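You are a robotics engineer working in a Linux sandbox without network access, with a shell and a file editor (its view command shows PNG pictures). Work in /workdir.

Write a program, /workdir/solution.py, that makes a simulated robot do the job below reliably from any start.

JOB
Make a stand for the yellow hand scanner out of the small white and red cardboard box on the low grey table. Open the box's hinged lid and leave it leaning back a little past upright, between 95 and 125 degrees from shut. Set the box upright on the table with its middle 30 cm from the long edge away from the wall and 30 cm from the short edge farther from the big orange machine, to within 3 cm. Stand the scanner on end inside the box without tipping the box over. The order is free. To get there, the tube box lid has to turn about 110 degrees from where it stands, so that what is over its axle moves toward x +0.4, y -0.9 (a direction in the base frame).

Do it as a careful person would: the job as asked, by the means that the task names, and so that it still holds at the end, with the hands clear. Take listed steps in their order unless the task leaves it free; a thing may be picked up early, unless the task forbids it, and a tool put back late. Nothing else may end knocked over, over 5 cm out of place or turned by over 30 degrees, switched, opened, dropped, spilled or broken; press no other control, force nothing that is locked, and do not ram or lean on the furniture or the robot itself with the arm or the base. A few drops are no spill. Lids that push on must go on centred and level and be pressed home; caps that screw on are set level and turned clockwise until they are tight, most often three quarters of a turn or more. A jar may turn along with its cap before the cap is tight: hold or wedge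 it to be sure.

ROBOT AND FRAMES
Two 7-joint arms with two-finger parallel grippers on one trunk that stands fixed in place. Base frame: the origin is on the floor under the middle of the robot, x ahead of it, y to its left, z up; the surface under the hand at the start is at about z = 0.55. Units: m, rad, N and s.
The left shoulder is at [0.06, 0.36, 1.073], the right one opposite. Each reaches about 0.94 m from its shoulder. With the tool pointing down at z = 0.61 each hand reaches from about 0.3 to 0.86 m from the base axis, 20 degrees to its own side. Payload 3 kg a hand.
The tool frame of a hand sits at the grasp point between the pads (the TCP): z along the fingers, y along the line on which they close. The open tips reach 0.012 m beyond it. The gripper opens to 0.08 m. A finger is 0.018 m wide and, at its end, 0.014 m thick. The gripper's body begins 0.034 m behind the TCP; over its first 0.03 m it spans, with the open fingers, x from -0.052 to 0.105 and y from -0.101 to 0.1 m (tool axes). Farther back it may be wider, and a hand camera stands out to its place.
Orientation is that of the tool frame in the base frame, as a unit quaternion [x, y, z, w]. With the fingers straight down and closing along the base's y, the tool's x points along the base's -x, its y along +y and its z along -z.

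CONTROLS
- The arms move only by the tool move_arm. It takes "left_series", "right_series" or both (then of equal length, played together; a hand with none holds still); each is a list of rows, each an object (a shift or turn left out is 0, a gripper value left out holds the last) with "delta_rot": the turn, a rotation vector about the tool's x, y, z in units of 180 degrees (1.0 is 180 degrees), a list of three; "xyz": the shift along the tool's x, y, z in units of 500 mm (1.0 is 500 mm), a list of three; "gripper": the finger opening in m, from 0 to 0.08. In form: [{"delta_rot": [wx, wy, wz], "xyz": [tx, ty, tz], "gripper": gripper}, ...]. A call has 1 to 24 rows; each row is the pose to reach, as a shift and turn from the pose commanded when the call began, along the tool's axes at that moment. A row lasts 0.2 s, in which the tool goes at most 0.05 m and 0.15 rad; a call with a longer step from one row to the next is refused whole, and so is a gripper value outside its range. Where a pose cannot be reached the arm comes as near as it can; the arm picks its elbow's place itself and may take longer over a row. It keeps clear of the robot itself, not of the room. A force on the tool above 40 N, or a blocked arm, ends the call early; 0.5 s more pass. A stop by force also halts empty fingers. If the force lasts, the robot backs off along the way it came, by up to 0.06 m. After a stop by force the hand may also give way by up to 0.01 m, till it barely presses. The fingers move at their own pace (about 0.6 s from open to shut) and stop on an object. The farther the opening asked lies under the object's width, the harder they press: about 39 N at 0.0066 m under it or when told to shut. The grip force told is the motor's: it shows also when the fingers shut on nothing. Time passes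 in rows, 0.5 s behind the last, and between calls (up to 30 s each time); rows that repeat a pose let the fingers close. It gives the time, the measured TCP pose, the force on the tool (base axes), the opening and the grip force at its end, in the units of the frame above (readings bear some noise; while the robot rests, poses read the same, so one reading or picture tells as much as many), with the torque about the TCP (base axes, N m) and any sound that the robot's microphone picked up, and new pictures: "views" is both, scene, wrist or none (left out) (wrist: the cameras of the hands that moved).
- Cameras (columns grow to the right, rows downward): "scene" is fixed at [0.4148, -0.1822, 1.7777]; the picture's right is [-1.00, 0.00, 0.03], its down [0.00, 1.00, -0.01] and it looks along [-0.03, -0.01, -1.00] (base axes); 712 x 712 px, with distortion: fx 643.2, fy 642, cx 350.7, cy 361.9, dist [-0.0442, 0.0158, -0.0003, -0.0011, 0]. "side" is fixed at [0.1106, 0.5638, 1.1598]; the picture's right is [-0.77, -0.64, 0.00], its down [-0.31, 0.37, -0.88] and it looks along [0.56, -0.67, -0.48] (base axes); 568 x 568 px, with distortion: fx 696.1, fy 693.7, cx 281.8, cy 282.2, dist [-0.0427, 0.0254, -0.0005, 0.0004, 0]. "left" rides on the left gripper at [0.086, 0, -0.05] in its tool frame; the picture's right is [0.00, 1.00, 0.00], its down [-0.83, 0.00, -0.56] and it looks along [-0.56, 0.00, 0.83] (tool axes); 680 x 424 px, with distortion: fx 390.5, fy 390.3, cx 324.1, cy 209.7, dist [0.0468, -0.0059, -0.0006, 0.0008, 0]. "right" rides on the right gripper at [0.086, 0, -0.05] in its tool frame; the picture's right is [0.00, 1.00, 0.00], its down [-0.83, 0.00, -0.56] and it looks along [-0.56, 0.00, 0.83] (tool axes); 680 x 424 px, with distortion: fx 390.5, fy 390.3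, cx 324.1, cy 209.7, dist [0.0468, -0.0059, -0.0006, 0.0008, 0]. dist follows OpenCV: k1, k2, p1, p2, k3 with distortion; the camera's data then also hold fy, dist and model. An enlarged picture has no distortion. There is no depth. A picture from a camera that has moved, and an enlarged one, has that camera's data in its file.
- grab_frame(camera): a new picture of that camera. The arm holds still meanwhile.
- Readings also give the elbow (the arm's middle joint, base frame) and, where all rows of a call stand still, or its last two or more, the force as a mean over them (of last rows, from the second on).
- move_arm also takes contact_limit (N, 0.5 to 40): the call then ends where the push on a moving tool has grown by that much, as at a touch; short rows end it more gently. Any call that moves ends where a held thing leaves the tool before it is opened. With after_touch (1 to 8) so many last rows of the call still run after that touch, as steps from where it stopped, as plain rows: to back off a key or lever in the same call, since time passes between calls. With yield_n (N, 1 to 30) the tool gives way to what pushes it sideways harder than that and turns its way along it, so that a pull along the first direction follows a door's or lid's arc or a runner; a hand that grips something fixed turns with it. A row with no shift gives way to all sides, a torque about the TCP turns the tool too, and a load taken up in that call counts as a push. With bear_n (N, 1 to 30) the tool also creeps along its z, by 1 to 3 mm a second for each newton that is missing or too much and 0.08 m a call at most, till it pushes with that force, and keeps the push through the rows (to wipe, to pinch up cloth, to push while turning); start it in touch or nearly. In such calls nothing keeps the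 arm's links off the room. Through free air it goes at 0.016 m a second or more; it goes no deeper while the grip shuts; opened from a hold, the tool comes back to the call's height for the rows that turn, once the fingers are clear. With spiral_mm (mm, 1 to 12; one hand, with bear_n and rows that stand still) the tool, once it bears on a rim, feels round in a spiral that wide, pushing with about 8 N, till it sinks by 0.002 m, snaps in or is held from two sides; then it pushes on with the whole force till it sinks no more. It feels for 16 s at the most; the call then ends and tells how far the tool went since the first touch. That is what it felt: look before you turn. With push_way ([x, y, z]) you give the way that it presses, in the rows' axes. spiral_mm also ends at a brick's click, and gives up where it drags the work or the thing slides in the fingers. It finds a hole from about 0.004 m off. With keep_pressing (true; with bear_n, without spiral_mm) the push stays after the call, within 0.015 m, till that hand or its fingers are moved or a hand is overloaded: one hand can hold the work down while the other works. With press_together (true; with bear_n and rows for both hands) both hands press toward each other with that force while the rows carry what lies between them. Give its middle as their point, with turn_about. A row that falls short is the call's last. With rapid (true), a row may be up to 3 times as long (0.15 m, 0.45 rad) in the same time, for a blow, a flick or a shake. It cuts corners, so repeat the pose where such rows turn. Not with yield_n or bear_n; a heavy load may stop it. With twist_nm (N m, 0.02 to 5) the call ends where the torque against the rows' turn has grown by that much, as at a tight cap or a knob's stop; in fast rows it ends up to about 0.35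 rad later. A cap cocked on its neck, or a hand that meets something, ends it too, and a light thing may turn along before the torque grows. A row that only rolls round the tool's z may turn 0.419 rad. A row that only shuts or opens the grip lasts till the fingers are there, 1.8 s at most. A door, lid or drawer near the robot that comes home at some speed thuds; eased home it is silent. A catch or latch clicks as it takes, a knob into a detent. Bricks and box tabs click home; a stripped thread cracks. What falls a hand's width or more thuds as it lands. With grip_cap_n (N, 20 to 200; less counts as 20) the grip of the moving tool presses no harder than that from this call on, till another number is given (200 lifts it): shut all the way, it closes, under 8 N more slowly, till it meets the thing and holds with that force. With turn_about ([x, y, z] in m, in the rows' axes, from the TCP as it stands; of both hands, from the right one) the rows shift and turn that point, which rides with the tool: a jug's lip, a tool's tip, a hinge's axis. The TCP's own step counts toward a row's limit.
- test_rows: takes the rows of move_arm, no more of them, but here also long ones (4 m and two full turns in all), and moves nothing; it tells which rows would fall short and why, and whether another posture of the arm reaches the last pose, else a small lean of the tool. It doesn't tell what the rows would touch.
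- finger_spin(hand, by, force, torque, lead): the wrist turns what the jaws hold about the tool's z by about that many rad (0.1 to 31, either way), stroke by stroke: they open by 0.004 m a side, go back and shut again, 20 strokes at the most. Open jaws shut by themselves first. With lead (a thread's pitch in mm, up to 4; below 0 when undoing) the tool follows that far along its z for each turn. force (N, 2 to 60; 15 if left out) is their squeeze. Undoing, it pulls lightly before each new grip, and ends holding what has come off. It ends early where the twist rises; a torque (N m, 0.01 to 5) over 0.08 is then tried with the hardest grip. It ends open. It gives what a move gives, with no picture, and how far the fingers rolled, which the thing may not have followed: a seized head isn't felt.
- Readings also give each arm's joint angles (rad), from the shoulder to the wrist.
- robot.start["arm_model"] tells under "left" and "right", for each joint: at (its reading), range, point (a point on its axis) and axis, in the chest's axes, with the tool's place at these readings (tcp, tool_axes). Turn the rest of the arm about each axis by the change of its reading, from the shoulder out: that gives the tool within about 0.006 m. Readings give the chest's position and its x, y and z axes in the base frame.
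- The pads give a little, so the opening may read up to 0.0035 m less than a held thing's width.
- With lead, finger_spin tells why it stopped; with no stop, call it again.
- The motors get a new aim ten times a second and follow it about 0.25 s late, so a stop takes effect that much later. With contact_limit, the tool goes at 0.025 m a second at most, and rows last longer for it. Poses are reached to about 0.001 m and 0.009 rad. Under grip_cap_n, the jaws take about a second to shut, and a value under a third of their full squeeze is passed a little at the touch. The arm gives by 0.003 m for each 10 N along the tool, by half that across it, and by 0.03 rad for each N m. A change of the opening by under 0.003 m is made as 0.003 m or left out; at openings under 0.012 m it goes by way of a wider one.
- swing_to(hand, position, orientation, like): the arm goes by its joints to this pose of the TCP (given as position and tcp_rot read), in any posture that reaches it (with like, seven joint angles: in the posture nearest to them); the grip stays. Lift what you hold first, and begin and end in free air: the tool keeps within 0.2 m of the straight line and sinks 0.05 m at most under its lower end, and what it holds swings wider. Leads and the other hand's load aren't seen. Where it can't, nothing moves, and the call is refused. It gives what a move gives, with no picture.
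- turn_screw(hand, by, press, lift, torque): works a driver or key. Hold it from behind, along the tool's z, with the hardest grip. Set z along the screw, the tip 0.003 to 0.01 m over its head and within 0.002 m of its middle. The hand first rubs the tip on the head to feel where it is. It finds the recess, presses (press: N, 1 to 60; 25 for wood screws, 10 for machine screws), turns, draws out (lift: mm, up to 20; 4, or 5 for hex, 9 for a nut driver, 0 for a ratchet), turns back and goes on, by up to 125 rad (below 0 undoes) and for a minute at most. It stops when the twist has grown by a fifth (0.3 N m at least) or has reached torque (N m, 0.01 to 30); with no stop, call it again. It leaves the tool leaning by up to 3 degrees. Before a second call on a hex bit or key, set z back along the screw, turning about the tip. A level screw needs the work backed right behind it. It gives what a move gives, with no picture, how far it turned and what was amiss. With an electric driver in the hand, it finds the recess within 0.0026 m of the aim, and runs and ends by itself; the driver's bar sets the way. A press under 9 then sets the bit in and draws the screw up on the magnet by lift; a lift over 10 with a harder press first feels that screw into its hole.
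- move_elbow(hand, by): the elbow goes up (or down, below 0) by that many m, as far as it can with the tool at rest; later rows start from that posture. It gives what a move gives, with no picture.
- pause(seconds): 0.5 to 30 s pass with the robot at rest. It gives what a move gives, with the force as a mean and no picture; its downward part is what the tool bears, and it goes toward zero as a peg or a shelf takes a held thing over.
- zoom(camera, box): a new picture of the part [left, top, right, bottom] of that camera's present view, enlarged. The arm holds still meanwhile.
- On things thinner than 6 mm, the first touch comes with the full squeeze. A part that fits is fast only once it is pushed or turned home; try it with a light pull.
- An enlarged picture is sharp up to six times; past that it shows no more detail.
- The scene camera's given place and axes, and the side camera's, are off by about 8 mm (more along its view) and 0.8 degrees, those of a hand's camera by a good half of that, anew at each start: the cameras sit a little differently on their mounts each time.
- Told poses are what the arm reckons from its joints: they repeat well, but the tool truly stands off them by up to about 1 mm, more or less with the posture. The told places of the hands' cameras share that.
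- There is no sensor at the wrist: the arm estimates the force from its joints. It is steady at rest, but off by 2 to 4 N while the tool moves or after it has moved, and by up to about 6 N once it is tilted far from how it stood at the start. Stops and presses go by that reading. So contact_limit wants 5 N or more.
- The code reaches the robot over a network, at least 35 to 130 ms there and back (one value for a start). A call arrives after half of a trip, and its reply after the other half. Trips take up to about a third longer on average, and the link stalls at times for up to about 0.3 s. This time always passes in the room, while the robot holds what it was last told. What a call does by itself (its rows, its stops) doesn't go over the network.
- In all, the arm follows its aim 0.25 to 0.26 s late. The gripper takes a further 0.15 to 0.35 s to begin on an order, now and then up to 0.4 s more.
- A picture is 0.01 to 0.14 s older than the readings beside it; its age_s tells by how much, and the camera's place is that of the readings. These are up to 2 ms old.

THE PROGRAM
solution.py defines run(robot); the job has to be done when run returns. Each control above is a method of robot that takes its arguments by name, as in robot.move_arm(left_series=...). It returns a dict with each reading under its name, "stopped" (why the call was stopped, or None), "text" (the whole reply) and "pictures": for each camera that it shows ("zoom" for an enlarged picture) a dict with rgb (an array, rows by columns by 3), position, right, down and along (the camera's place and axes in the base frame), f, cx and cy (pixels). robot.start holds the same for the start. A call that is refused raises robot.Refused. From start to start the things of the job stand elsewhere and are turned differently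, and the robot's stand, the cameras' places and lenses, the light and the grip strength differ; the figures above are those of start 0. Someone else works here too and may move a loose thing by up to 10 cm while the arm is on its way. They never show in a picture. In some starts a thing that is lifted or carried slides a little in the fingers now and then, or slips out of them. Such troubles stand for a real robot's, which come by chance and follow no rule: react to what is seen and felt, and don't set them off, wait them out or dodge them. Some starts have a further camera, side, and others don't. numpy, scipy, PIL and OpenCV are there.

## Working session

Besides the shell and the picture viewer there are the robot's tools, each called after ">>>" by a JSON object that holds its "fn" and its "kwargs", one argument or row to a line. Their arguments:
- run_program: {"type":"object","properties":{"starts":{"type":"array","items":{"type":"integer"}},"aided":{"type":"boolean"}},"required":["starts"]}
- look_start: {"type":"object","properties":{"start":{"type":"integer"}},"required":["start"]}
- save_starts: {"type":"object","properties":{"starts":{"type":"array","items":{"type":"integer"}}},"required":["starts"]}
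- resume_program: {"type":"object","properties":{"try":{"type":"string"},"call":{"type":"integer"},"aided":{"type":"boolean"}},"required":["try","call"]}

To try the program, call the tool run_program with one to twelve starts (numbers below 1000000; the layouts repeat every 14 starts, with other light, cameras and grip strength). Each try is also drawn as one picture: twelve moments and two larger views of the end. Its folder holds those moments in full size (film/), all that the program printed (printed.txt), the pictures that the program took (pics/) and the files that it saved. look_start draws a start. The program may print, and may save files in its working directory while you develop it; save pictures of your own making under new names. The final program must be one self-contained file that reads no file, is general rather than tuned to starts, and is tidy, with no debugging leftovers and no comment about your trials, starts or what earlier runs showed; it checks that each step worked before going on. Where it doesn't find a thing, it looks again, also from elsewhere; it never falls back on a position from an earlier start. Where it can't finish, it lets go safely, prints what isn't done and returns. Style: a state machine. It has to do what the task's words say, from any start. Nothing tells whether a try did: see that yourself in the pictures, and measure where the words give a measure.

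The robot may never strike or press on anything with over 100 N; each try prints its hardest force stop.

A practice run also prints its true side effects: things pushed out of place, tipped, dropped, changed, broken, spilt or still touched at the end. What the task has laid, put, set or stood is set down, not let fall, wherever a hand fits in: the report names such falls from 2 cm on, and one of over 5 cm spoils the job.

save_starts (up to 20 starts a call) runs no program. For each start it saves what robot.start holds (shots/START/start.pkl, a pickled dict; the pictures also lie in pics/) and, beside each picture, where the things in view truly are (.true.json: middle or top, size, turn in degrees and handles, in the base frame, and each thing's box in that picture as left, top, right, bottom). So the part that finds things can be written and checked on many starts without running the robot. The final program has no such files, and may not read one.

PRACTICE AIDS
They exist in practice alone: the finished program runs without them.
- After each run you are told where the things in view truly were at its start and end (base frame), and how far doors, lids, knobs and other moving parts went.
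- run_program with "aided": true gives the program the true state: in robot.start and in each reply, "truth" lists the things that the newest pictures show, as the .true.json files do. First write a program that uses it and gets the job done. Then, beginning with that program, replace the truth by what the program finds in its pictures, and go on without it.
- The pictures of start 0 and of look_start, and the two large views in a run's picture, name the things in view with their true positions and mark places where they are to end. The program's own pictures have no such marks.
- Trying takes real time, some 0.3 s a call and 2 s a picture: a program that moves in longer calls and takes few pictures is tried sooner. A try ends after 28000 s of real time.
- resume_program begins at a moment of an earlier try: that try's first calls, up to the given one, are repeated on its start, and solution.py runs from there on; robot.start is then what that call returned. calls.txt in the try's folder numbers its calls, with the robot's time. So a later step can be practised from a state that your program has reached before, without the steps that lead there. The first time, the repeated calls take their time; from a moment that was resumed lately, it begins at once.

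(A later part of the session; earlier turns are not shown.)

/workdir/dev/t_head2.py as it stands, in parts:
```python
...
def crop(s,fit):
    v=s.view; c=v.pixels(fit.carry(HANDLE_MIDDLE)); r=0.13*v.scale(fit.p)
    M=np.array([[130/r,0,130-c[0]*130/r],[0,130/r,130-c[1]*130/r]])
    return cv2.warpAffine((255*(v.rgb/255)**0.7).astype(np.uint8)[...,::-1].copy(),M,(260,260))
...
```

>>> {"fn": "run_program", "kwargs": {
  "starts": [120,121,122,123,124,125,126,127,128,129,130,131]
}}

```text
start 120: the program ran to its end; ended at 268 s after 162 calls; force stops 0; side effects: none; picture: runs/039_start120/film.png
truly, at the start (base frame, m): tube box lid middle [0.368, -0.222, 0.646], turned to -0.0 degrees (shut 0.0, open 150.0); tube box middle [0.367, -0.222, 0.597], turned 101.0 degrees; low table top [0.6, -0.23, 0.55], turned 180.0 degrees; hand scanner middle [0.433, 0.137, 0.568], turned 172.0 degrees; banded blank bundle middle [0.789, -0.488, 0.966], turned -87.0 degrees; banded blank bundle middle [0.781, -0.49, 1.03], turned -88.0 degrees; banded blank bundle middle [0.788, -0.513, 0.902], turned -94.0 degrees; banded blank bundle middle [0.788, -0.508, 0.838], turned -92.0 degrees; banded blank bundle middle [0.784, -0.483, 1.094], turned -87.0 degrees; banded blank bundle middle [0.78, -0.517, 0.774], turned -90.0 degrees; banded blank bundle middle [0.42, -0.455, 0.587], turned -102.0 degrees; banded blank bundle middle [0.79, -0.508, 0.71], turned -90.0 degrees; banded blank bundle middle [0.779, -0.511, 0.646], turned -93.0 degrees
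truly, at the end (base frame, m): tube box lid middle [0.56, -0.169, 0.696], turned to 111.2 degrees (shut 0.0, open 150.0); tube box middle [0.599, -0.104, 0.597], turned 149.0 degrees; low table top [0.6, -0.23, 0.55], turned 180.0 degrees; hand scanner middle [0.601, -0.106, 0.632], turned -124.0 degrees; tubebox top [0.599, -0.104, 0.553], turned 149.0 degrees; banded blank bundle middle [0.781, -0.49, 1.03], turned -88.0 degrees; banded blank bundle middle [0.789, -0.488, 0.966], turned -87.0 degrees; banded blank bundle middle [0.784, -0.483, 1.094], turned -87.0 degrees; banded blank bundle middle [0.788, -0.513, 0.902], turned -94.0 degrees; banded blank bundle middle [0.42, -0.455, 0.587], turned -102.0 degrees; banded blank bundle middle [0.788, -0.508, 0.838], turned -92.0 degrees; tube filler air valve middle [0.28, -0.915, 0.934], turned to 90.0 degrees (shut 0.0, open 90.0); banded blank bundle middle [0.78, -0.517, 0.774], turned -90.0 degrees
truly, parts that move: tube box lid turns from 0 (shut) to 150 (open) degrees: -0 at the start, -0 to 111.3 on the way, 111.2 at the end; tube filler air valve turns from 0 (shut) to 90 (open) degrees: 90 at the start, 90 to 90 on the way, 90 at the end; scanner button slides from 0 (shut) to 3 (open) mm: -0 at the start, -0 to -0 on the way, -0 at the end
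Done: the scanner stands in the open box, and the box is at its place.

start 121: the program ran to its end; ended at 189 s after 122 calls; force stops 0; side effects: none; picture: runs/039_start121/film.png
truly, at the start (base frame, m): tube box lid middle [0.427, -0.17, 0.646], turned to -0.0 degrees (shut 0.0, open 150.0); tube box middle [0.427, -0.169, 0.597], turned -8.0 degrees; low table top [0.6, -0.23, 0.55], turned -180.0 degrees; hand scanner middle [0.362, 0.041, 0.568], turned 7.0 degrees; banded blank bundle middle [0.789, -0.487, 0.966], turned -87.0 degrees; banded blank bundle middle [0.781, -0.489, 1.03], turned -88.0 degrees; banded blank bundle middle [0.42, -0.455, 0.587], turned -102.0 degrees; banded blank bundle middle [0.789, -0.513, 0.902], turned -94.0 degrees; banded blank bundle middle [0.785, -0.483, 1.094], turned -87.0 degrees; scanner button middle [0.367, 0.042, 0.582], slid to -0.0 (shut 0.0, open 0.003); banded blank bundle middle [0.788, -0.507, 0.838], turned -92.0 degrees; banded blank bundle middle [0.78, -0.517, 0.774], turned -90.0 degrees
truly, at the end (base frame, m): tube box lid middle [0.63, -0.036, 0.698], turned to 107.4 degrees (shut 0.0, open 150.0); tube box middle [0.601, -0.101, 0.597], turned -24.0 degrees; low table top [0.6, -0.23, 0.55], turned -180.0 degrees; hand scanner middle [0.595, -0.115, 0.632], turned -114.0 degrees; tubebox top [0.601, -0.101, 0.553], turned -24.0 degrees; banded blank bundle middle [0.781, -0.489, 1.03], turned -88.0 degrees; banded blank bundle middle [0.789, -0.487, 0.966], turned -87.0 degrees; banded blank bundle middle [0.785, -0.483, 1.094], turned -87.0 degrees; banded blank bundle middle [0.789, -0.513, 0.902], turned -94.0 degrees; banded blank bundle middle [0.42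, -0.455, 0.587], turned -102.0 degrees; banded blank bundle middle [0.788, -0.507, 0.838], turned -92.0 degrees; tube filler air valve middle [0.28, -0.915, 0.934], turned to 90.0 degrees (shut 0.0, open 90.0); banded blank bundle middle [0.78, -0.517, 0.774], turned -90.0 degrees
truly, parts that move: tube box lid turns from 0 (shut) to 150 (open) degrees: -0 at the start, -0 to 107.4 on the way, 107.4 at the end; scanner button slides from 0 (shut) to 3 (open) mm: -0 at the start, -0 to -0 on the way, -0 at the end; tube filler air valve turns from 0 (shut) to 90 (open) degrees: 90 at the start, 90 to 90 on the way, 90 at the end
Done: the scanner stands in the open box, and the box is at its place.

start 122: the program ran to its end; ended at 214 s after 127 calls; force stops 0; side effects: none; picture: runs/039_start122/film.png
truly, at the start (base frame, m): tube box lid middle [0.678, -0.038, 0.646], turned to -0.0 degrees (shut 0.0, open 150.0); tube box middle [0.678, -0.039, 0.597], turned -176.0 degrees; low table top [0.6, -0.28, 0.55], turned -180.0 degrees; hand scanner middle [0.446, 0.013, 0.568], turned -141.0 degrees; scanner button middle [0.442, 0.01, 0.582], slid to -0.0 (shut 0.0, open 0.003); banded blank bundle middle [0.789, -0.537, 0.966], turned -87.0 degrees; banded blank bundle middle [0.781, -0.539, 1.03], turned -88.0 degrees; banded blank bundle middle [0.785, -0.533, 1.094], turned -87.0 degrees; banded blank bundle middle [0.789, -0.563, 0.902], turned -94.0 degrees; banded blank bundle middle [0.788, -0.557, 0.838], turned -92.0 degrees
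truly, at the end (base frame, m): tube box lid middle [0.61, -0.224, 0.696], turned to 111.0 degrees (shut 0.0, open 150.0); tube box middle [0.601, -0.15, 0.597], turned -173.0 degrees; low table top [0.6, -0.28, 0.55], turned -180.0 degrees; hand scanner middle [0.6, -0.148, 0.632], turned 95.0 degrees; tubebox top [0.601, -0.15, 0.553], turned -173.0 degrees; banded blank bundle middle [0.781, -0.539, 1.03], turned -88.0 degrees; banded blank bundle middle [0.789, -0.537, 0.966], turned -87.0 degrees; banded blank bundle middle [0.785, -0.533, 1.094], turned -87.0 degrees; banded blank bundle middle [0.789, -0.563, 0.902], turned -94.0 degrees; banded blank bundle middle [0.42, -0.505, 0.587], turned -102.0 degrees; banded blank bundle middle [0.788, -0.557, 0.838], turned -92.0 degrees; banded blank bundle middle [0.78, -0.567, 0.774], turned -90.0 degrees
truly, parts that move: tube box lid turns from 0 (shut) to 150 (open) degrees: -0 at the start, -0 to 111 on the way, 111 at the end; scanner button slides from 0 (shut) to 3 (open) mm: -0 at the start, -0 to -0 on the way, -0 at the end
Setback in OPEN_LID: the box has been moved
Done: the scanner stands in the open box, and the box is at its place.

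start 123: the program ran to its end; ended at 199 s after 128 calls; force stops 0; side effects: none; picture: runs/039_start123/film.png
truly, at the start (base frame, m): tube box lid middle [0.408, -0.039, 0.646], turned to -0.0 degrees (shut 0.0, open 150.0); tube box middle [0.407, -0.04, 0.597], turned 137.0 degrees; low table top [0.6, -0.23, 0.55], turned -180.0 degrees; hand scanner middle [0.669, 0.11, 0.568], turned 116.0 degrees; banded blank bundle middle [0.789, -0.487, 0.966], turned -87.0 degrees; banded blank bundle middle [0.789, -0.513, 0.902], turned -94.0 degrees; banded blank bundle middle [0.788, -0.507, 0.838], turned -92.0 degrees; banded blank bundle middle [0.78, -0.517, 0.774], turned -90.0 degrees; scanner button middle [0.667, 0.114, 0.582], slid to -0.0 (shut 0.0, open 0.003); banded blank bundle middle [0.79, -0.508, 0.71], turned -90.0 degrees; banded blank bundle middle [0.42, -0.455, 0.587], turned -102.0 degrees; banded blank bundle middle [0.779, -0.51, 0.646], turned -93.0 degrees
truly, at the end (base frame, m): tube box lid middle [0.59, -0.177, 0.696], turned to 111.4 degrees (shut 0.0, open 150.0); tube box middle [0.603, -0.103, 0.597], turned 170.0 degrees; low table top [0.6, -0.23, 0.55], turned -180.0 degrees; hand scanner middle [0.606, -0.083, 0.632], turned 78.0 degrees; tubebox top [0.603, -0.103, 0.553], turned 170.0 degrees; banded blank bundle middle [0.789, -0.487, 0.966], turned -87.0 degrees; banded blank bundle middle [0.789, -0.513, 0.902], turned -94.0 degrees; banded blank bundle middle [0.42, -0.455, 0.587], turned -102.0 degrees; banded blank bundle middle [0.788, -0.507, 0.838], turned -92.0 degrees; tube filler air valve middle [0.28, -0.915, 0.934], turned to 90.0 degrees (shut 0.0, open 90.0); banded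 blank bundle middle [0.78, -0.517, 0.774], turned -90.0 degrees
truly, parts that move: tube box lid turns from 0 (shut) to 150 (open) degrees: -0 at the start, -0 to 111.4 on the way, 111.4 at the end; scanner button slides from 0 (shut) to 3 (open) mm: -0 at the start, -0 to -0 on the way, -0 at the end; tube filler air valve turns from 0 (shut) to 90 (open) degrees: 90 at the start, 90 to 90 on the way, 90 at the end
Setback in PICK_SCANNER: the scanner did not come up
Done: the scanner stands in the open box, and the box is at its place.

start 124: the program ran to its end; ended at 216 s after 133 calls; force stops 0; side effects: none; picture: runs/039_start124/film.png
truly, at the start (base frame, m): tube box lid middle [0.609, -0.11, 0.646], turned to -0.0 degrees (shut 0.0, open 150.0); tube box middle [0.608, -0.108, 0.597], turned 31.0 degrees; low table top [0.65, -0.18, 0.55], turned 180.0 degrees; hand scanner middle [0.477, 0.182, 0.568], turned 117.0 degrees; banded blank bundle middle [0.47, -0.405, 0.587], turned -102.0 degrees; banded blank bundle middle [0.839, -0.438, 0.966], turned -87.0 degrees; banded blank bundle middle [0.838, -0.458, 0.838], turned -92.0 degrees; banded blank bundle middle [0.838, -0.463, 0.902], turned -94.0 degrees; banded blank bundle middle [0.831, -0.44, 1.03], turned -88.0 degrees; banded blank bundle middle [0.83, -0.467, 0.774], turned -90.0 degrees; scanner button middle [0.475, 0.186, 0.582], slid to -0.0 (shut 0.0, open 0.003); banded blank bundle middle [0.84, -0.458, 0.71], turned -90.0 degrees; banded blank bundle middle [0.834, -0.433, 1.094], turned -87.0 degrees; banded blank bundle middle [0.829, -0.461, 0.646], turned -93.0 degrees
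truly, at the end (base frame, m): tube box lid middle [0.619, -0.115, 0.699], turned to 103.5 degrees (shut 0.0, open 150.0); tube box middle [0.648, -0.054, 0.597], turned 155.0 degrees; low table top [0.65, -0.18, 0.55], turned 180.0 degrees; hand scanner middle [0.646, -0.052, 0.632], turned 63.0 degrees; tubebox top [0.648, -0.054, 0.553], turned 155.0 degrees; tube filler air valve middle [0.33, -0.866, 0.934], turned to 90.0 degrees (shut 0.0, open 90.0); banded blank bundle middle [0.45, -0.825, 0.745], turned -176.0 degrees; banded blank bundle middle [0.47, -0.405, 0.587], turned -102.0 degrees; banded blank bundle middle [0.831, -0.44, 1.03], turned -88.0 degrees; banded blank bundle middle [0.839, -0.438, 0.966], turned -87.0 degrees; banded blank bundle middle [0.834, -0.433, 1.094], turned -87.0 degrees
truly, parts that move: tube box lid turns from 0 (shut) to 150 (open) degrees: -0 at the start, -0 to 103.5 on the way, 103.5 at the end; scanner button slides from 0 (shut) to 3 (open) mm: -0 at the start, -0 to -0 on the way, -0 at the end; tube filler air valve turns from 0 (shut) to 90 (open) degrees: 90 at the start, 90 to 90 on the way, 90 at the end
Done: the scanner stands in the open box, and the box is at its place.

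start 125: the program ran to its end; ended at 249 s after 150 calls; force stops 0; side effects: none; picture: runs/039_start125/film.png
truly, at the start (base frame, m): tube box lid middle [0.626, -0.067, 0.646], turned to -0.0 degrees (shut 0.0, open 150.0); tube box middle [0.626, -0.065, 0.597], turned 18.0 degrees; low table top [0.55, -0.28, 0.55], turned 180.0 degrees; hand scanner middle [0.409, 0.002, 0.568], turned -26.0 degrees; banded blank bundle middle [0.731, -0.54, 1.03], turned -88.0 degrees; banded blank bundle middle [0.739, -0.538, 0.966], turned -87.0 degrees; banded blank bundle middle [0.734, -0.533, 1.094], turned -87.0 degrees; banded blank bundle middle [0.738, -0.563, 0.902], turned -94.0 degrees; banded blank bundle middle [0.738, -0.557, 0.838], turned -92.0 degrees; banded blank bundle middle [0.73, -0.567, 0.774], turned -90.0 degrees; banded blank bundle middle [0.74, -0.558, 0.71], turned -90.0 degrees
truly, at the end (base frame, m): tube box lid middle [0.556, -0.223, 0.696], turned to 110.8 degrees (shut 0.0, open 150.0); tube box middle [0.551, -0.149, 0.597], turned -176.0 degrees; low table top [0.55, -0.28, 0.55], turned 180.0 degrees; hand scanner middle [0.548, -0.138, 0.632], turned 75.0 degrees; tubebox top [0.551, -0.149, 0.553], turned -176.0 degrees; banded blank bundle middle [0.731, -0.54, 1.03], turned -88.0 degrees; banded blank bundle middle [0.739, -0.538, 0.966], turned -87.0 degrees; banded blank bundle middle [0.734, -0.533, 1.094], turned -87.0 degrees; banded blank bundle middle [0.738, -0.563, 0.902], turned -94.0 degrees; banded blank bundle middle [0.738, -0.557, 0.838], turned -92.0 degrees; banded blank bundle middle [0.73, -0.567, 0.774], turned -90.0 degrees; banded blank bundle middle [0.37, -0.505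, 0.587], turned -102.0 degrees
truly, parts that move: tube box lid turns from 0 (shut) to 150 (open) degrees: -0 at the start, -0 to 110.8 on the way, 110.8 at the end; scanner button slides from 0 (shut) to 3 (open) mm: -0 at the start, -0 to -0 on the way, -0 at the end
Setback in OPEN_LID: the box has been moved
Done: the scanner stands in the open box, and the box is at its place.

start 126: the program ran to its end; ended at 218 s after 129 calls; force stops 0; side effects: none; picture: runs/039_start126/film.png
truly, at the start (base frame, m): tube box lid middle [0.446, -0.139, 0.646], turned to -0.0 degrees (shut 0.0, open 150.0); tube box middle [0.447, -0.14, 0.597], turned -156.0 degrees; low table top [0.6, -0.28, 0.55], turned -180.0 degrees; hand scanner middle [0.526, 0.036, 0.568], turned -79.0 degrees; scanner button middle [0.527, 0.031, 0.582], slid to -0.0 (shut 0.0, open 0.003); banded blank bundle middle [0.42, -0.505, 0.587], turned -102.0 degrees; banded blank bundle middle [0.789, -0.537, 0.966], turned -87.0 degrees; banded blank bundle middle [0.781, -0.539, 1.03], turned -88.0 degrees; banded blank bundle middle [0.789, -0.563, 0.902], turned -94.0 degrees; banded blank bundle middle [0.788, -0.557, 0.838], turned -92.0 degrees; banded blank bundle middle [0.78, -0.567, 0.774], turned -90.0 degrees; banded blank bundle middle [0.785, -0.533, 1.094], turned -87.0 degrees
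truly, at the end (base frame, m): tube box lid middle [0.607, -0.223, 0.697], turned to 109.5 degrees (shut 0.0, open 150.0); tube box middle [0.599, -0.15, 0.597], turned -173.0 degrees; low table top [0.6, -0.28, 0.55], turned -180.0 degrees; hand scanner middle [0.599, -0.148, 0.632], turned 97.0 degrees; tubebox top [0.599, -0.15, 0.553], turned -173.0 degrees; banded blank bundle middle [0.781, -0.539, 1.03], turned -88.0 degrees; banded blank bundle middle [0.789, -0.537, 0.966], turned -87.0 degrees; banded blank bundle middle [0.785, -0.533, 1.094], turned -87.0 degrees; banded blank bundle middle [0.789, -0.563, 0.902], turned -94.0 degrees; banded blank bundle middle [0.42, -0.505, 0.587], turned -102.0 degrees; banded blank bundle middle [0.788, -0.557, 0.838], turned -92.0 degrees; banded blank bundle middle [0.78, -0.567, 0.774], turned -90.0 degrees
truly, parts that move: tube box lid turns from 0 (shut) to 150 (open) degrees: -0 at the start, -0 to 109.5 on the way, 109.5 at the end; scanner button slides from 0 (shut) to 3 (open) mm: -0 at the start, -0 to -0 on the way, -0 at the end
Done: the scanner stands in the open box, and the box is at its place.

start 127: the program ran to its end; ended at 209 s after 128 calls; force stops 0; side effects: none; picture: runs/039_start127/film.png
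truly, at the start (base frame, m): tube box lid middle [0.492, 0.086, 0.646], turned to -0.0 degrees (shut 0.0, open 150.0); tube box middle [0.492, 0.087, 0.597], turned -10.0 degrees; low table top [0.6, -0.18, 0.55], turned -180.0 degrees; hand scanner middle [0.669, 0.171, 0.568], turned 75.0 degrees; banded blank bundle middle [0.789, -0.463, 0.902], turned -94.0 degrees; banded blank bundle middle [0.788, -0.457, 0.838], turned -92.0 degrees; scanner button middle [0.67, 0.176, 0.582], slid to -0.0 (shut 0.0, open 0.003); banded blank bundle middle [0.78, -0.467, 0.774], turned -90.0 degrees; banded blank bundle middle [0.79, -0.458, 0.71], turned -90.0 degrees; banded blank bundle middle [0.779, -0.46, 0.646], turned -93.0 degrees; banded blank bundle middle [0.42, -0.405, 0.587], turned -102.0 degrees
truly, at the end (base frame, m): tube box lid middle [0.565, -0.117, 0.697], turned to 110.3 degrees (shut 0.0, open 150.0); tube box middle [0.599, -0.051, 0.597], turned 153.0 degrees; low table top [0.6, -0.18, 0.55], turned -180.0 degrees; hand scanner middle [0.606, -0.04, 0.632], turned 63.0 degrees; tubebox top [0.599, -0.051, 0.553], turned 153.0 degrees; tube filler air valve middle [0.28, -0.865, 0.934], turned to 90.0 degrees (shut 0.0, open 90.0); banded blank bundle middle [0.789, -0.437, 0.966], turned -87.0 degrees; banded blank bundle middle [0.789, -0.463, 0.902], turned -94.0 degrees; banded blank bundle middle [0.4, -0.825, 0.745], turned -176.0 degrees; banded blank bundle middle [0.788, -0.457, 0.838], turned -92.0 degrees; banded blank bundle middle [0.42, -0.405, 0.587], turned -102.0 degrees; banded blank bundle middle [0.78, -0.467, 0.774], turned -90.0 degrees
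truly, parts that move: tube box lid turns from 0 (shut) to 150 (open) degrees: -0 at the start, -0 to 110.3 on the way, 110.3 at the end; scanner button slides from 0 (shut) to 3 (open) mm: -0 at the start, -0 to -0 on the way, -0 at the end; tube filler air valve turns from 0 (shut) to 90 (open) degrees: 90 at the start, 90 to 90 on the way, 90 at the end
Setback in OPEN_LID: the box has been moved
Done: the scanner stands in the open box, and the box is at its place.

start 128: the program ran to its end; ended at 297 s after 161 calls; force stops 0; side effects: none; picture: runs/039_start128/film.png
truly, at the start (base frame, m): tube box lid middle [0.505, -0.034, 0.646], turned to -0.0 degrees (shut 0.0, open 150.0); tube box middle [0.504, -0.033, 0.597], turned 55.0 degrees; low table top [0.65, -0.18, 0.55], turned -180.0 degrees; hand scanner middle [0.61, 0.177, 0.568], turned -9.0 degrees; banded blank bundle middle [0.839, -0.437, 0.966], turned -87.0 degrees; banded blank bundle middle [0.839, -0.463, 0.902], turned -94.0 degrees; banded blank bundle middle [0.831, -0.439, 1.03], turned -88.0 degrees; banded blank bundle middle [0.838, -0.457, 0.838], turned -92.0 degrees; banded blank bundle middle [0.83, -0.467, 0.774], turned -90.0 degrees; banded blank bundle middle [0.835, -0.433, 1.094], turned -87.0 degrees; scanner button middle [0.615, 0.176, 0.582], slid to -0.0 (shut 0.0, open 0.003); banded blank bundle middle [0.84, -0.458, 0.71], turned -90.0 degrees; banded blank bundle middle [0.47, -0.405, 0.587], turned -102.0 degrees; banded blank bundle middle [0.829, -0.46, 0.646], turned -93.0 degrees; banded blank bundle middle [0.834, -0.473, 0.582], turned -88.0 degrees
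truly, at the end (base frame, m): tube box lid middle [0.645, -0.125, 0.697], turned to 110.3 degrees (shut 0.0, open 150.0); tube box middle [0.651, -0.051, 0.597], turned 175.0 degrees; low table top [0.65, -0.18, 0.55], turned -180.0 degrees; hand scanner middle [0.649, -0.041, 0.632], turned 83.0 degrees; tubebox top [0.651, -0.051, 0.553], turned 175.0 degrees; tube filler air valve middle [0.33, -0.865, 0.934], turned to 90.0 degrees (shut 0.0, open 90.0); banded blank bundle middle [0.45, -0.825, 0.745], turned -176.0 degrees; banded blank bundle middle [0.47, -0.405, 0.587], turned -102.0 degrees; banded blank bundle middle [0.831, -0.439, 1.03], turned -88.0 degrees; banded blank bundle middle [0.839, -0.437, 0.966], turned -87.0 degrees; banded blank bundle middle [0.835, -0.433, 1.094], turned -87.0 degrees
truly, parts that move: tube box lid turns from 0 (shut) to 150 (open) degrees: -0 at the start, -0 to 110.3 on the way, 110.3 at the end; scanner button slides from 0 (shut) to 3 (open) mm: -0 at the start, -0 to -0 on the way, -0 at the end; tube filler air valve turns from 0 (shut) to 90 (open) degrees: 90 at the start, 90 to 90 on the way, 90 at the end
Done: the scanner stands in the open box, and the box is at its place.

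start 129: the program ran to its end; ended at 202 s after 116 calls; force stops 0; side effects: none; picture: runs/039_start129/film.png
truly, at the start (base frame, m): tube box lid middle [0.592, 0.063, 0.646], turned to -0.0 degrees (shut 0.0, open 150.0); tube box middle [0.593, 0.062, 0.597], turned -119.0 degrees; low table top [0.6, -0.23, 0.55], turned -180.0 degrees; hand scanner middle [0.348, -0.114, 0.568], turned 112.0 degrees; scanner button middle [0.346, -0.109, 0.582], slid to -0.0 (shut 0.0, open 0.003); banded blank bundle middle [0.42, -0.455, 0.587], turned -102.0 degrees; banded blank bundle middle [0.789, -0.487, 0.966], turned -87.0 degrees; banded blank bundle middle [0.788, -0.507, 0.838], turned -92.0 degrees; banded blank bundle middle [0.789, -0.513, 0.902], turned -94.0 degrees; banded blank bundle middle [0.781, -0.489, 1.03], turned -88.0 degrees; banded blank bundle middle [0.78, -0.517, 0.774], turned -90.0 degrees
truly, at the end (base frame, m): tube box lid middle [0.604, -0.028, 0.696], turned to 111.1 degrees (shut 0.0, open 150.0); tube box middle [0.599, -0.103, 0.597], turned -4.0 degrees; low table top [0.6, -0.23, 0.55], turned -180.0 degrees; hand scanner middle [0.598, -0.104, 0.632], turned -94.0 degrees; banded blank bundle middle [0.781, -0.489, 1.03], turned -88.0 degrees; banded blank bundle middle [0.789, -0.487, 0.966], turned -87.0 degrees; banded blank bundle middle [0.785, -0.483, 1.094], turned -87.0 degrees; banded blank bundle middle [0.789, -0.513, 0.902], turned -94.0 degrees; banded blank bundle middle [0.42, -0.455, 0.587], turned -102.0 degrees; banded blank bundle middle [0.788, -0.507, 0.838], turned -92.0 degrees; tube filler air valve middle [0.28, -0.915, 0.934], turned to 90.0 degrees (shut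 0.0, open 90.0); banded blank bundle middle [0.78, -0.517, 0.774], turned -90.0 degrees
truly, parts that move: tube box lid turns from 0 (shut) to 150 (open) degrees: -0 at the start, -0 to 111.1 on the way, 111.1 at the end; scanner button slides from 0 (shut) to 3 (open) mm: -0 at the start, -0 to -0 on the way, -0 at the end; tube filler air valve turns from 0 (shut) to 90 (open) degrees: 90 at the start, 90 to 90 on the way, 90 at the end
Setback in OPEN_LID: the box has been moved
Done: the scanner stands in the open box, and the box is at its place.

start 130: the program ran to its end; ended at 288 s after 174 calls; force stops 0; side effects: none; picture: runs/039_start130/film.png
truly, at the start (base frame, m): tube box lid middle [0.641, -0.252, 0.646], turned to -0.0 degrees (shut 0.0, open 150.0); tube box middle [0.642, -0.253, 0.597], turned -130.0 degrees; low table top [0.55, -0.28, 0.55], turned -180.0 degrees; hand scanner middle [0.378, 0.068, 0.568], turned 47.0 degrees; banded blank bundle middle [0.739, -0.537, 0.966], turned -87.0 degrees; banded blank bundle middle [0.739, -0.563, 0.902], turned -94.0 degrees; banded blank bundle middle [0.731, -0.539, 1.03], turned -88.0 degrees; banded blank bundle middle [0.738, -0.557, 0.838], turned -92.0 degrees; banded blank bundle middle [0.73, -0.567, 0.774], turned -90.0 degrees; banded blank bundle middle [0.735, -0.533, 1.094], turned -87.0 degrees; banded blank bundle middle [0.74, -0.558, 0.71], turned -90.0 degrees; banded blank bundle middle [0.37, -0.505, 0.587], turned -102.0 degrees; banded blank bundle middle [0.729, -0.56, 0.646], turned -93.0 degrees; scanner button middle [0.381, 0.072, 0.582], slid to -0.0 (shut 0.0, open 0.003); banded blank bundle middle [0.734, -0.573, 0.582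], turned -88.0 degrees
truly, at the end (base frame, m): tube box lid middle [0.529, -0.224, 0.696], turned to 112.1 degrees (shut 0.0, open 150.0); tube box middle [0.55, -0.151, 0.597], turned 164.0 degrees; low table top [0.55, -0.28, 0.55], turned -180.0 degrees; hand scanner middle [0.55, -0.139, 0.632], turned 71.0 degrees; tubebox top [0.55, -0.151, 0.553], turned 164.0 degrees; banded blank bundle middle [0.731, -0.539, 1.03], turned -88.0 degrees; banded blank bundle middle [0.739, -0.537, 0.966], turned -87.0 degrees; banded blank bundle middle [0.735, -0.533, 1.094], turned -87.0 degrees; banded blank bundle middle [0.739, -0.563, 0.902], turned -94.0 degrees; banded blank bundle middle [0.738, -0.557, 0.838], turned -92.0 degrees; banded blank bundle middle [0.73, -0.567, 0.774], turned -90.0 degrees; banded blank bundle middle [0.37, -0.505, 0.587], turned -102.0 degrees
truly, parts that move: tube box lid turns from 0 (shut) to 150 (open) degrees: -0 at the start, -0 to 112.1 on the way, 112.1 at the end; scanner button slides from 0 (shut) to 3 (open) mm: -0 at the start, -0 to -0 on the way, -0 at the end
Setback in PICK_SCANNER: the scanner slid in the fingers
Setback in PICK_SCANNER: the scanner slid in the fingers
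Done: the scanner stands in the open box, and the box is at its place.

start 131: the program ran to its end; ended at 282 s after 178 calls; force stops 0; side effects: none; picture: runs/039_start131/film.png
truly, at the start (base frame, m): tube box lid middle [0.577, -0.217, 0.646], turned to -0.0 degrees (shut 0.0, open 150.0); tube box middle [0.579, -0.216, 0.597], turned -75.0 degrees; low table top [0.65, -0.23, 0.55], turned 180.0 degrees; hand scanner middle [0.475, 0.123, 0.568], turned 72.0 degrees; banded blank bundle middle [0.831, -0.49, 1.03], turned -88.0 degrees; banded blank bundle middle [0.839, -0.488, 0.966], turned -87.0 degrees; banded blank bundle middle [0.838, -0.513, 0.902], turned -94.0 degrees; banded blank bundle middle [0.834, -0.483, 1.094], turned -87.0 degrees; banded blank bundle middle [0.838, -0.508, 0.838], turned -92.0 degrees; banded blank bundle middle [0.83, -0.517, 0.774], turned -90.0 degrees; scanner button middle [0.477, 0.128, 0.582], slid to -0.0 (shut 0.0, open 0.003); banded blank bundle middle [0.47, -0.455, 0.587], turned -102.0 degrees; banded blank bundle middle [0.84, -0.508, 0.71], turned -90.0 degrees; banded blank bundle middle [0.829, -0.511, 0.646], turned -93.0 degrees
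truly, at the end (base frame, m): tube box lid middle [0.671, -0.165, 0.699], turned to 103.7 degrees (shut 0.0, open 150.0); tube box middle [0.657, -0.098, 0.597], turned -168.0 degrees; low table top [0.65, -0.23, 0.55], turned 180.0 degrees; hand scanner middle [0.655, -0.099, 0.632], turned 100.0 degrees; tubebox top [0.657, -0.098, 0.553], turned -168.0 degrees; banded blank bundle middle [0.47, -0.455, 0.587], turned -102.0 degrees; tube filler air valve middle [0.33, -0.916, 0.934], turned to 90.0 degrees (shut 0.0, open 90.0); banded blank bundle middle [0.831, -0.49, 1.03], turned -88.0 degrees; banded blank bundle middle [0.839, -0.488, 0.966], turned -87.0 degrees; banded blank bundle middle [0.834, -0.483, 1.094], turned -87.0 degrees; banded blank bundle middle [0.838, -0.513, 0.902], turned -94.0 degrees
truly, parts that move: tube box lid turns from 0 (shut) to 150 (open) degrees: -0 at the start, -0 to 103.7 on the way, 103.7 at the end; scanner button slides from 0 (shut) to 3 (open) mm: -0 at the start, -0 to -0 on the way, -0 at the end; tube filler air valve turns from 0 (shut) to 90 (open) degrees: 90 at the start, 90 to 90 on the way, 90 at the end
Setback in OPEN_LID: the box has been moved
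Setback in PICK_SCANNER: the scanner did not come up
Done: the scanner stands in the open box, and the box is at its place.
```

```bash
cd /workdir; cp solution.py dev/final_v6.py; cp -r src dev/src_v6; python3 - <<'E'
from PIL import Image, ImageDraw
im=Image.new('RGB',(4*400,3*400))
for k,s in enumerate(range(120,132)):
    f=Image.open(f'runs/039_start{s}/film.png').convert('RGB'); W,H=f.size
    c=f.crop((120,H-400,520,H)); ImageDraw.Draw(c).text((5,5),str(s),fill=(255,0,0)); im.paste(c,((k%4)*400,(k//4)*400))
im.save('/tmp/ends.png')
E
```

```text
(no output)
```

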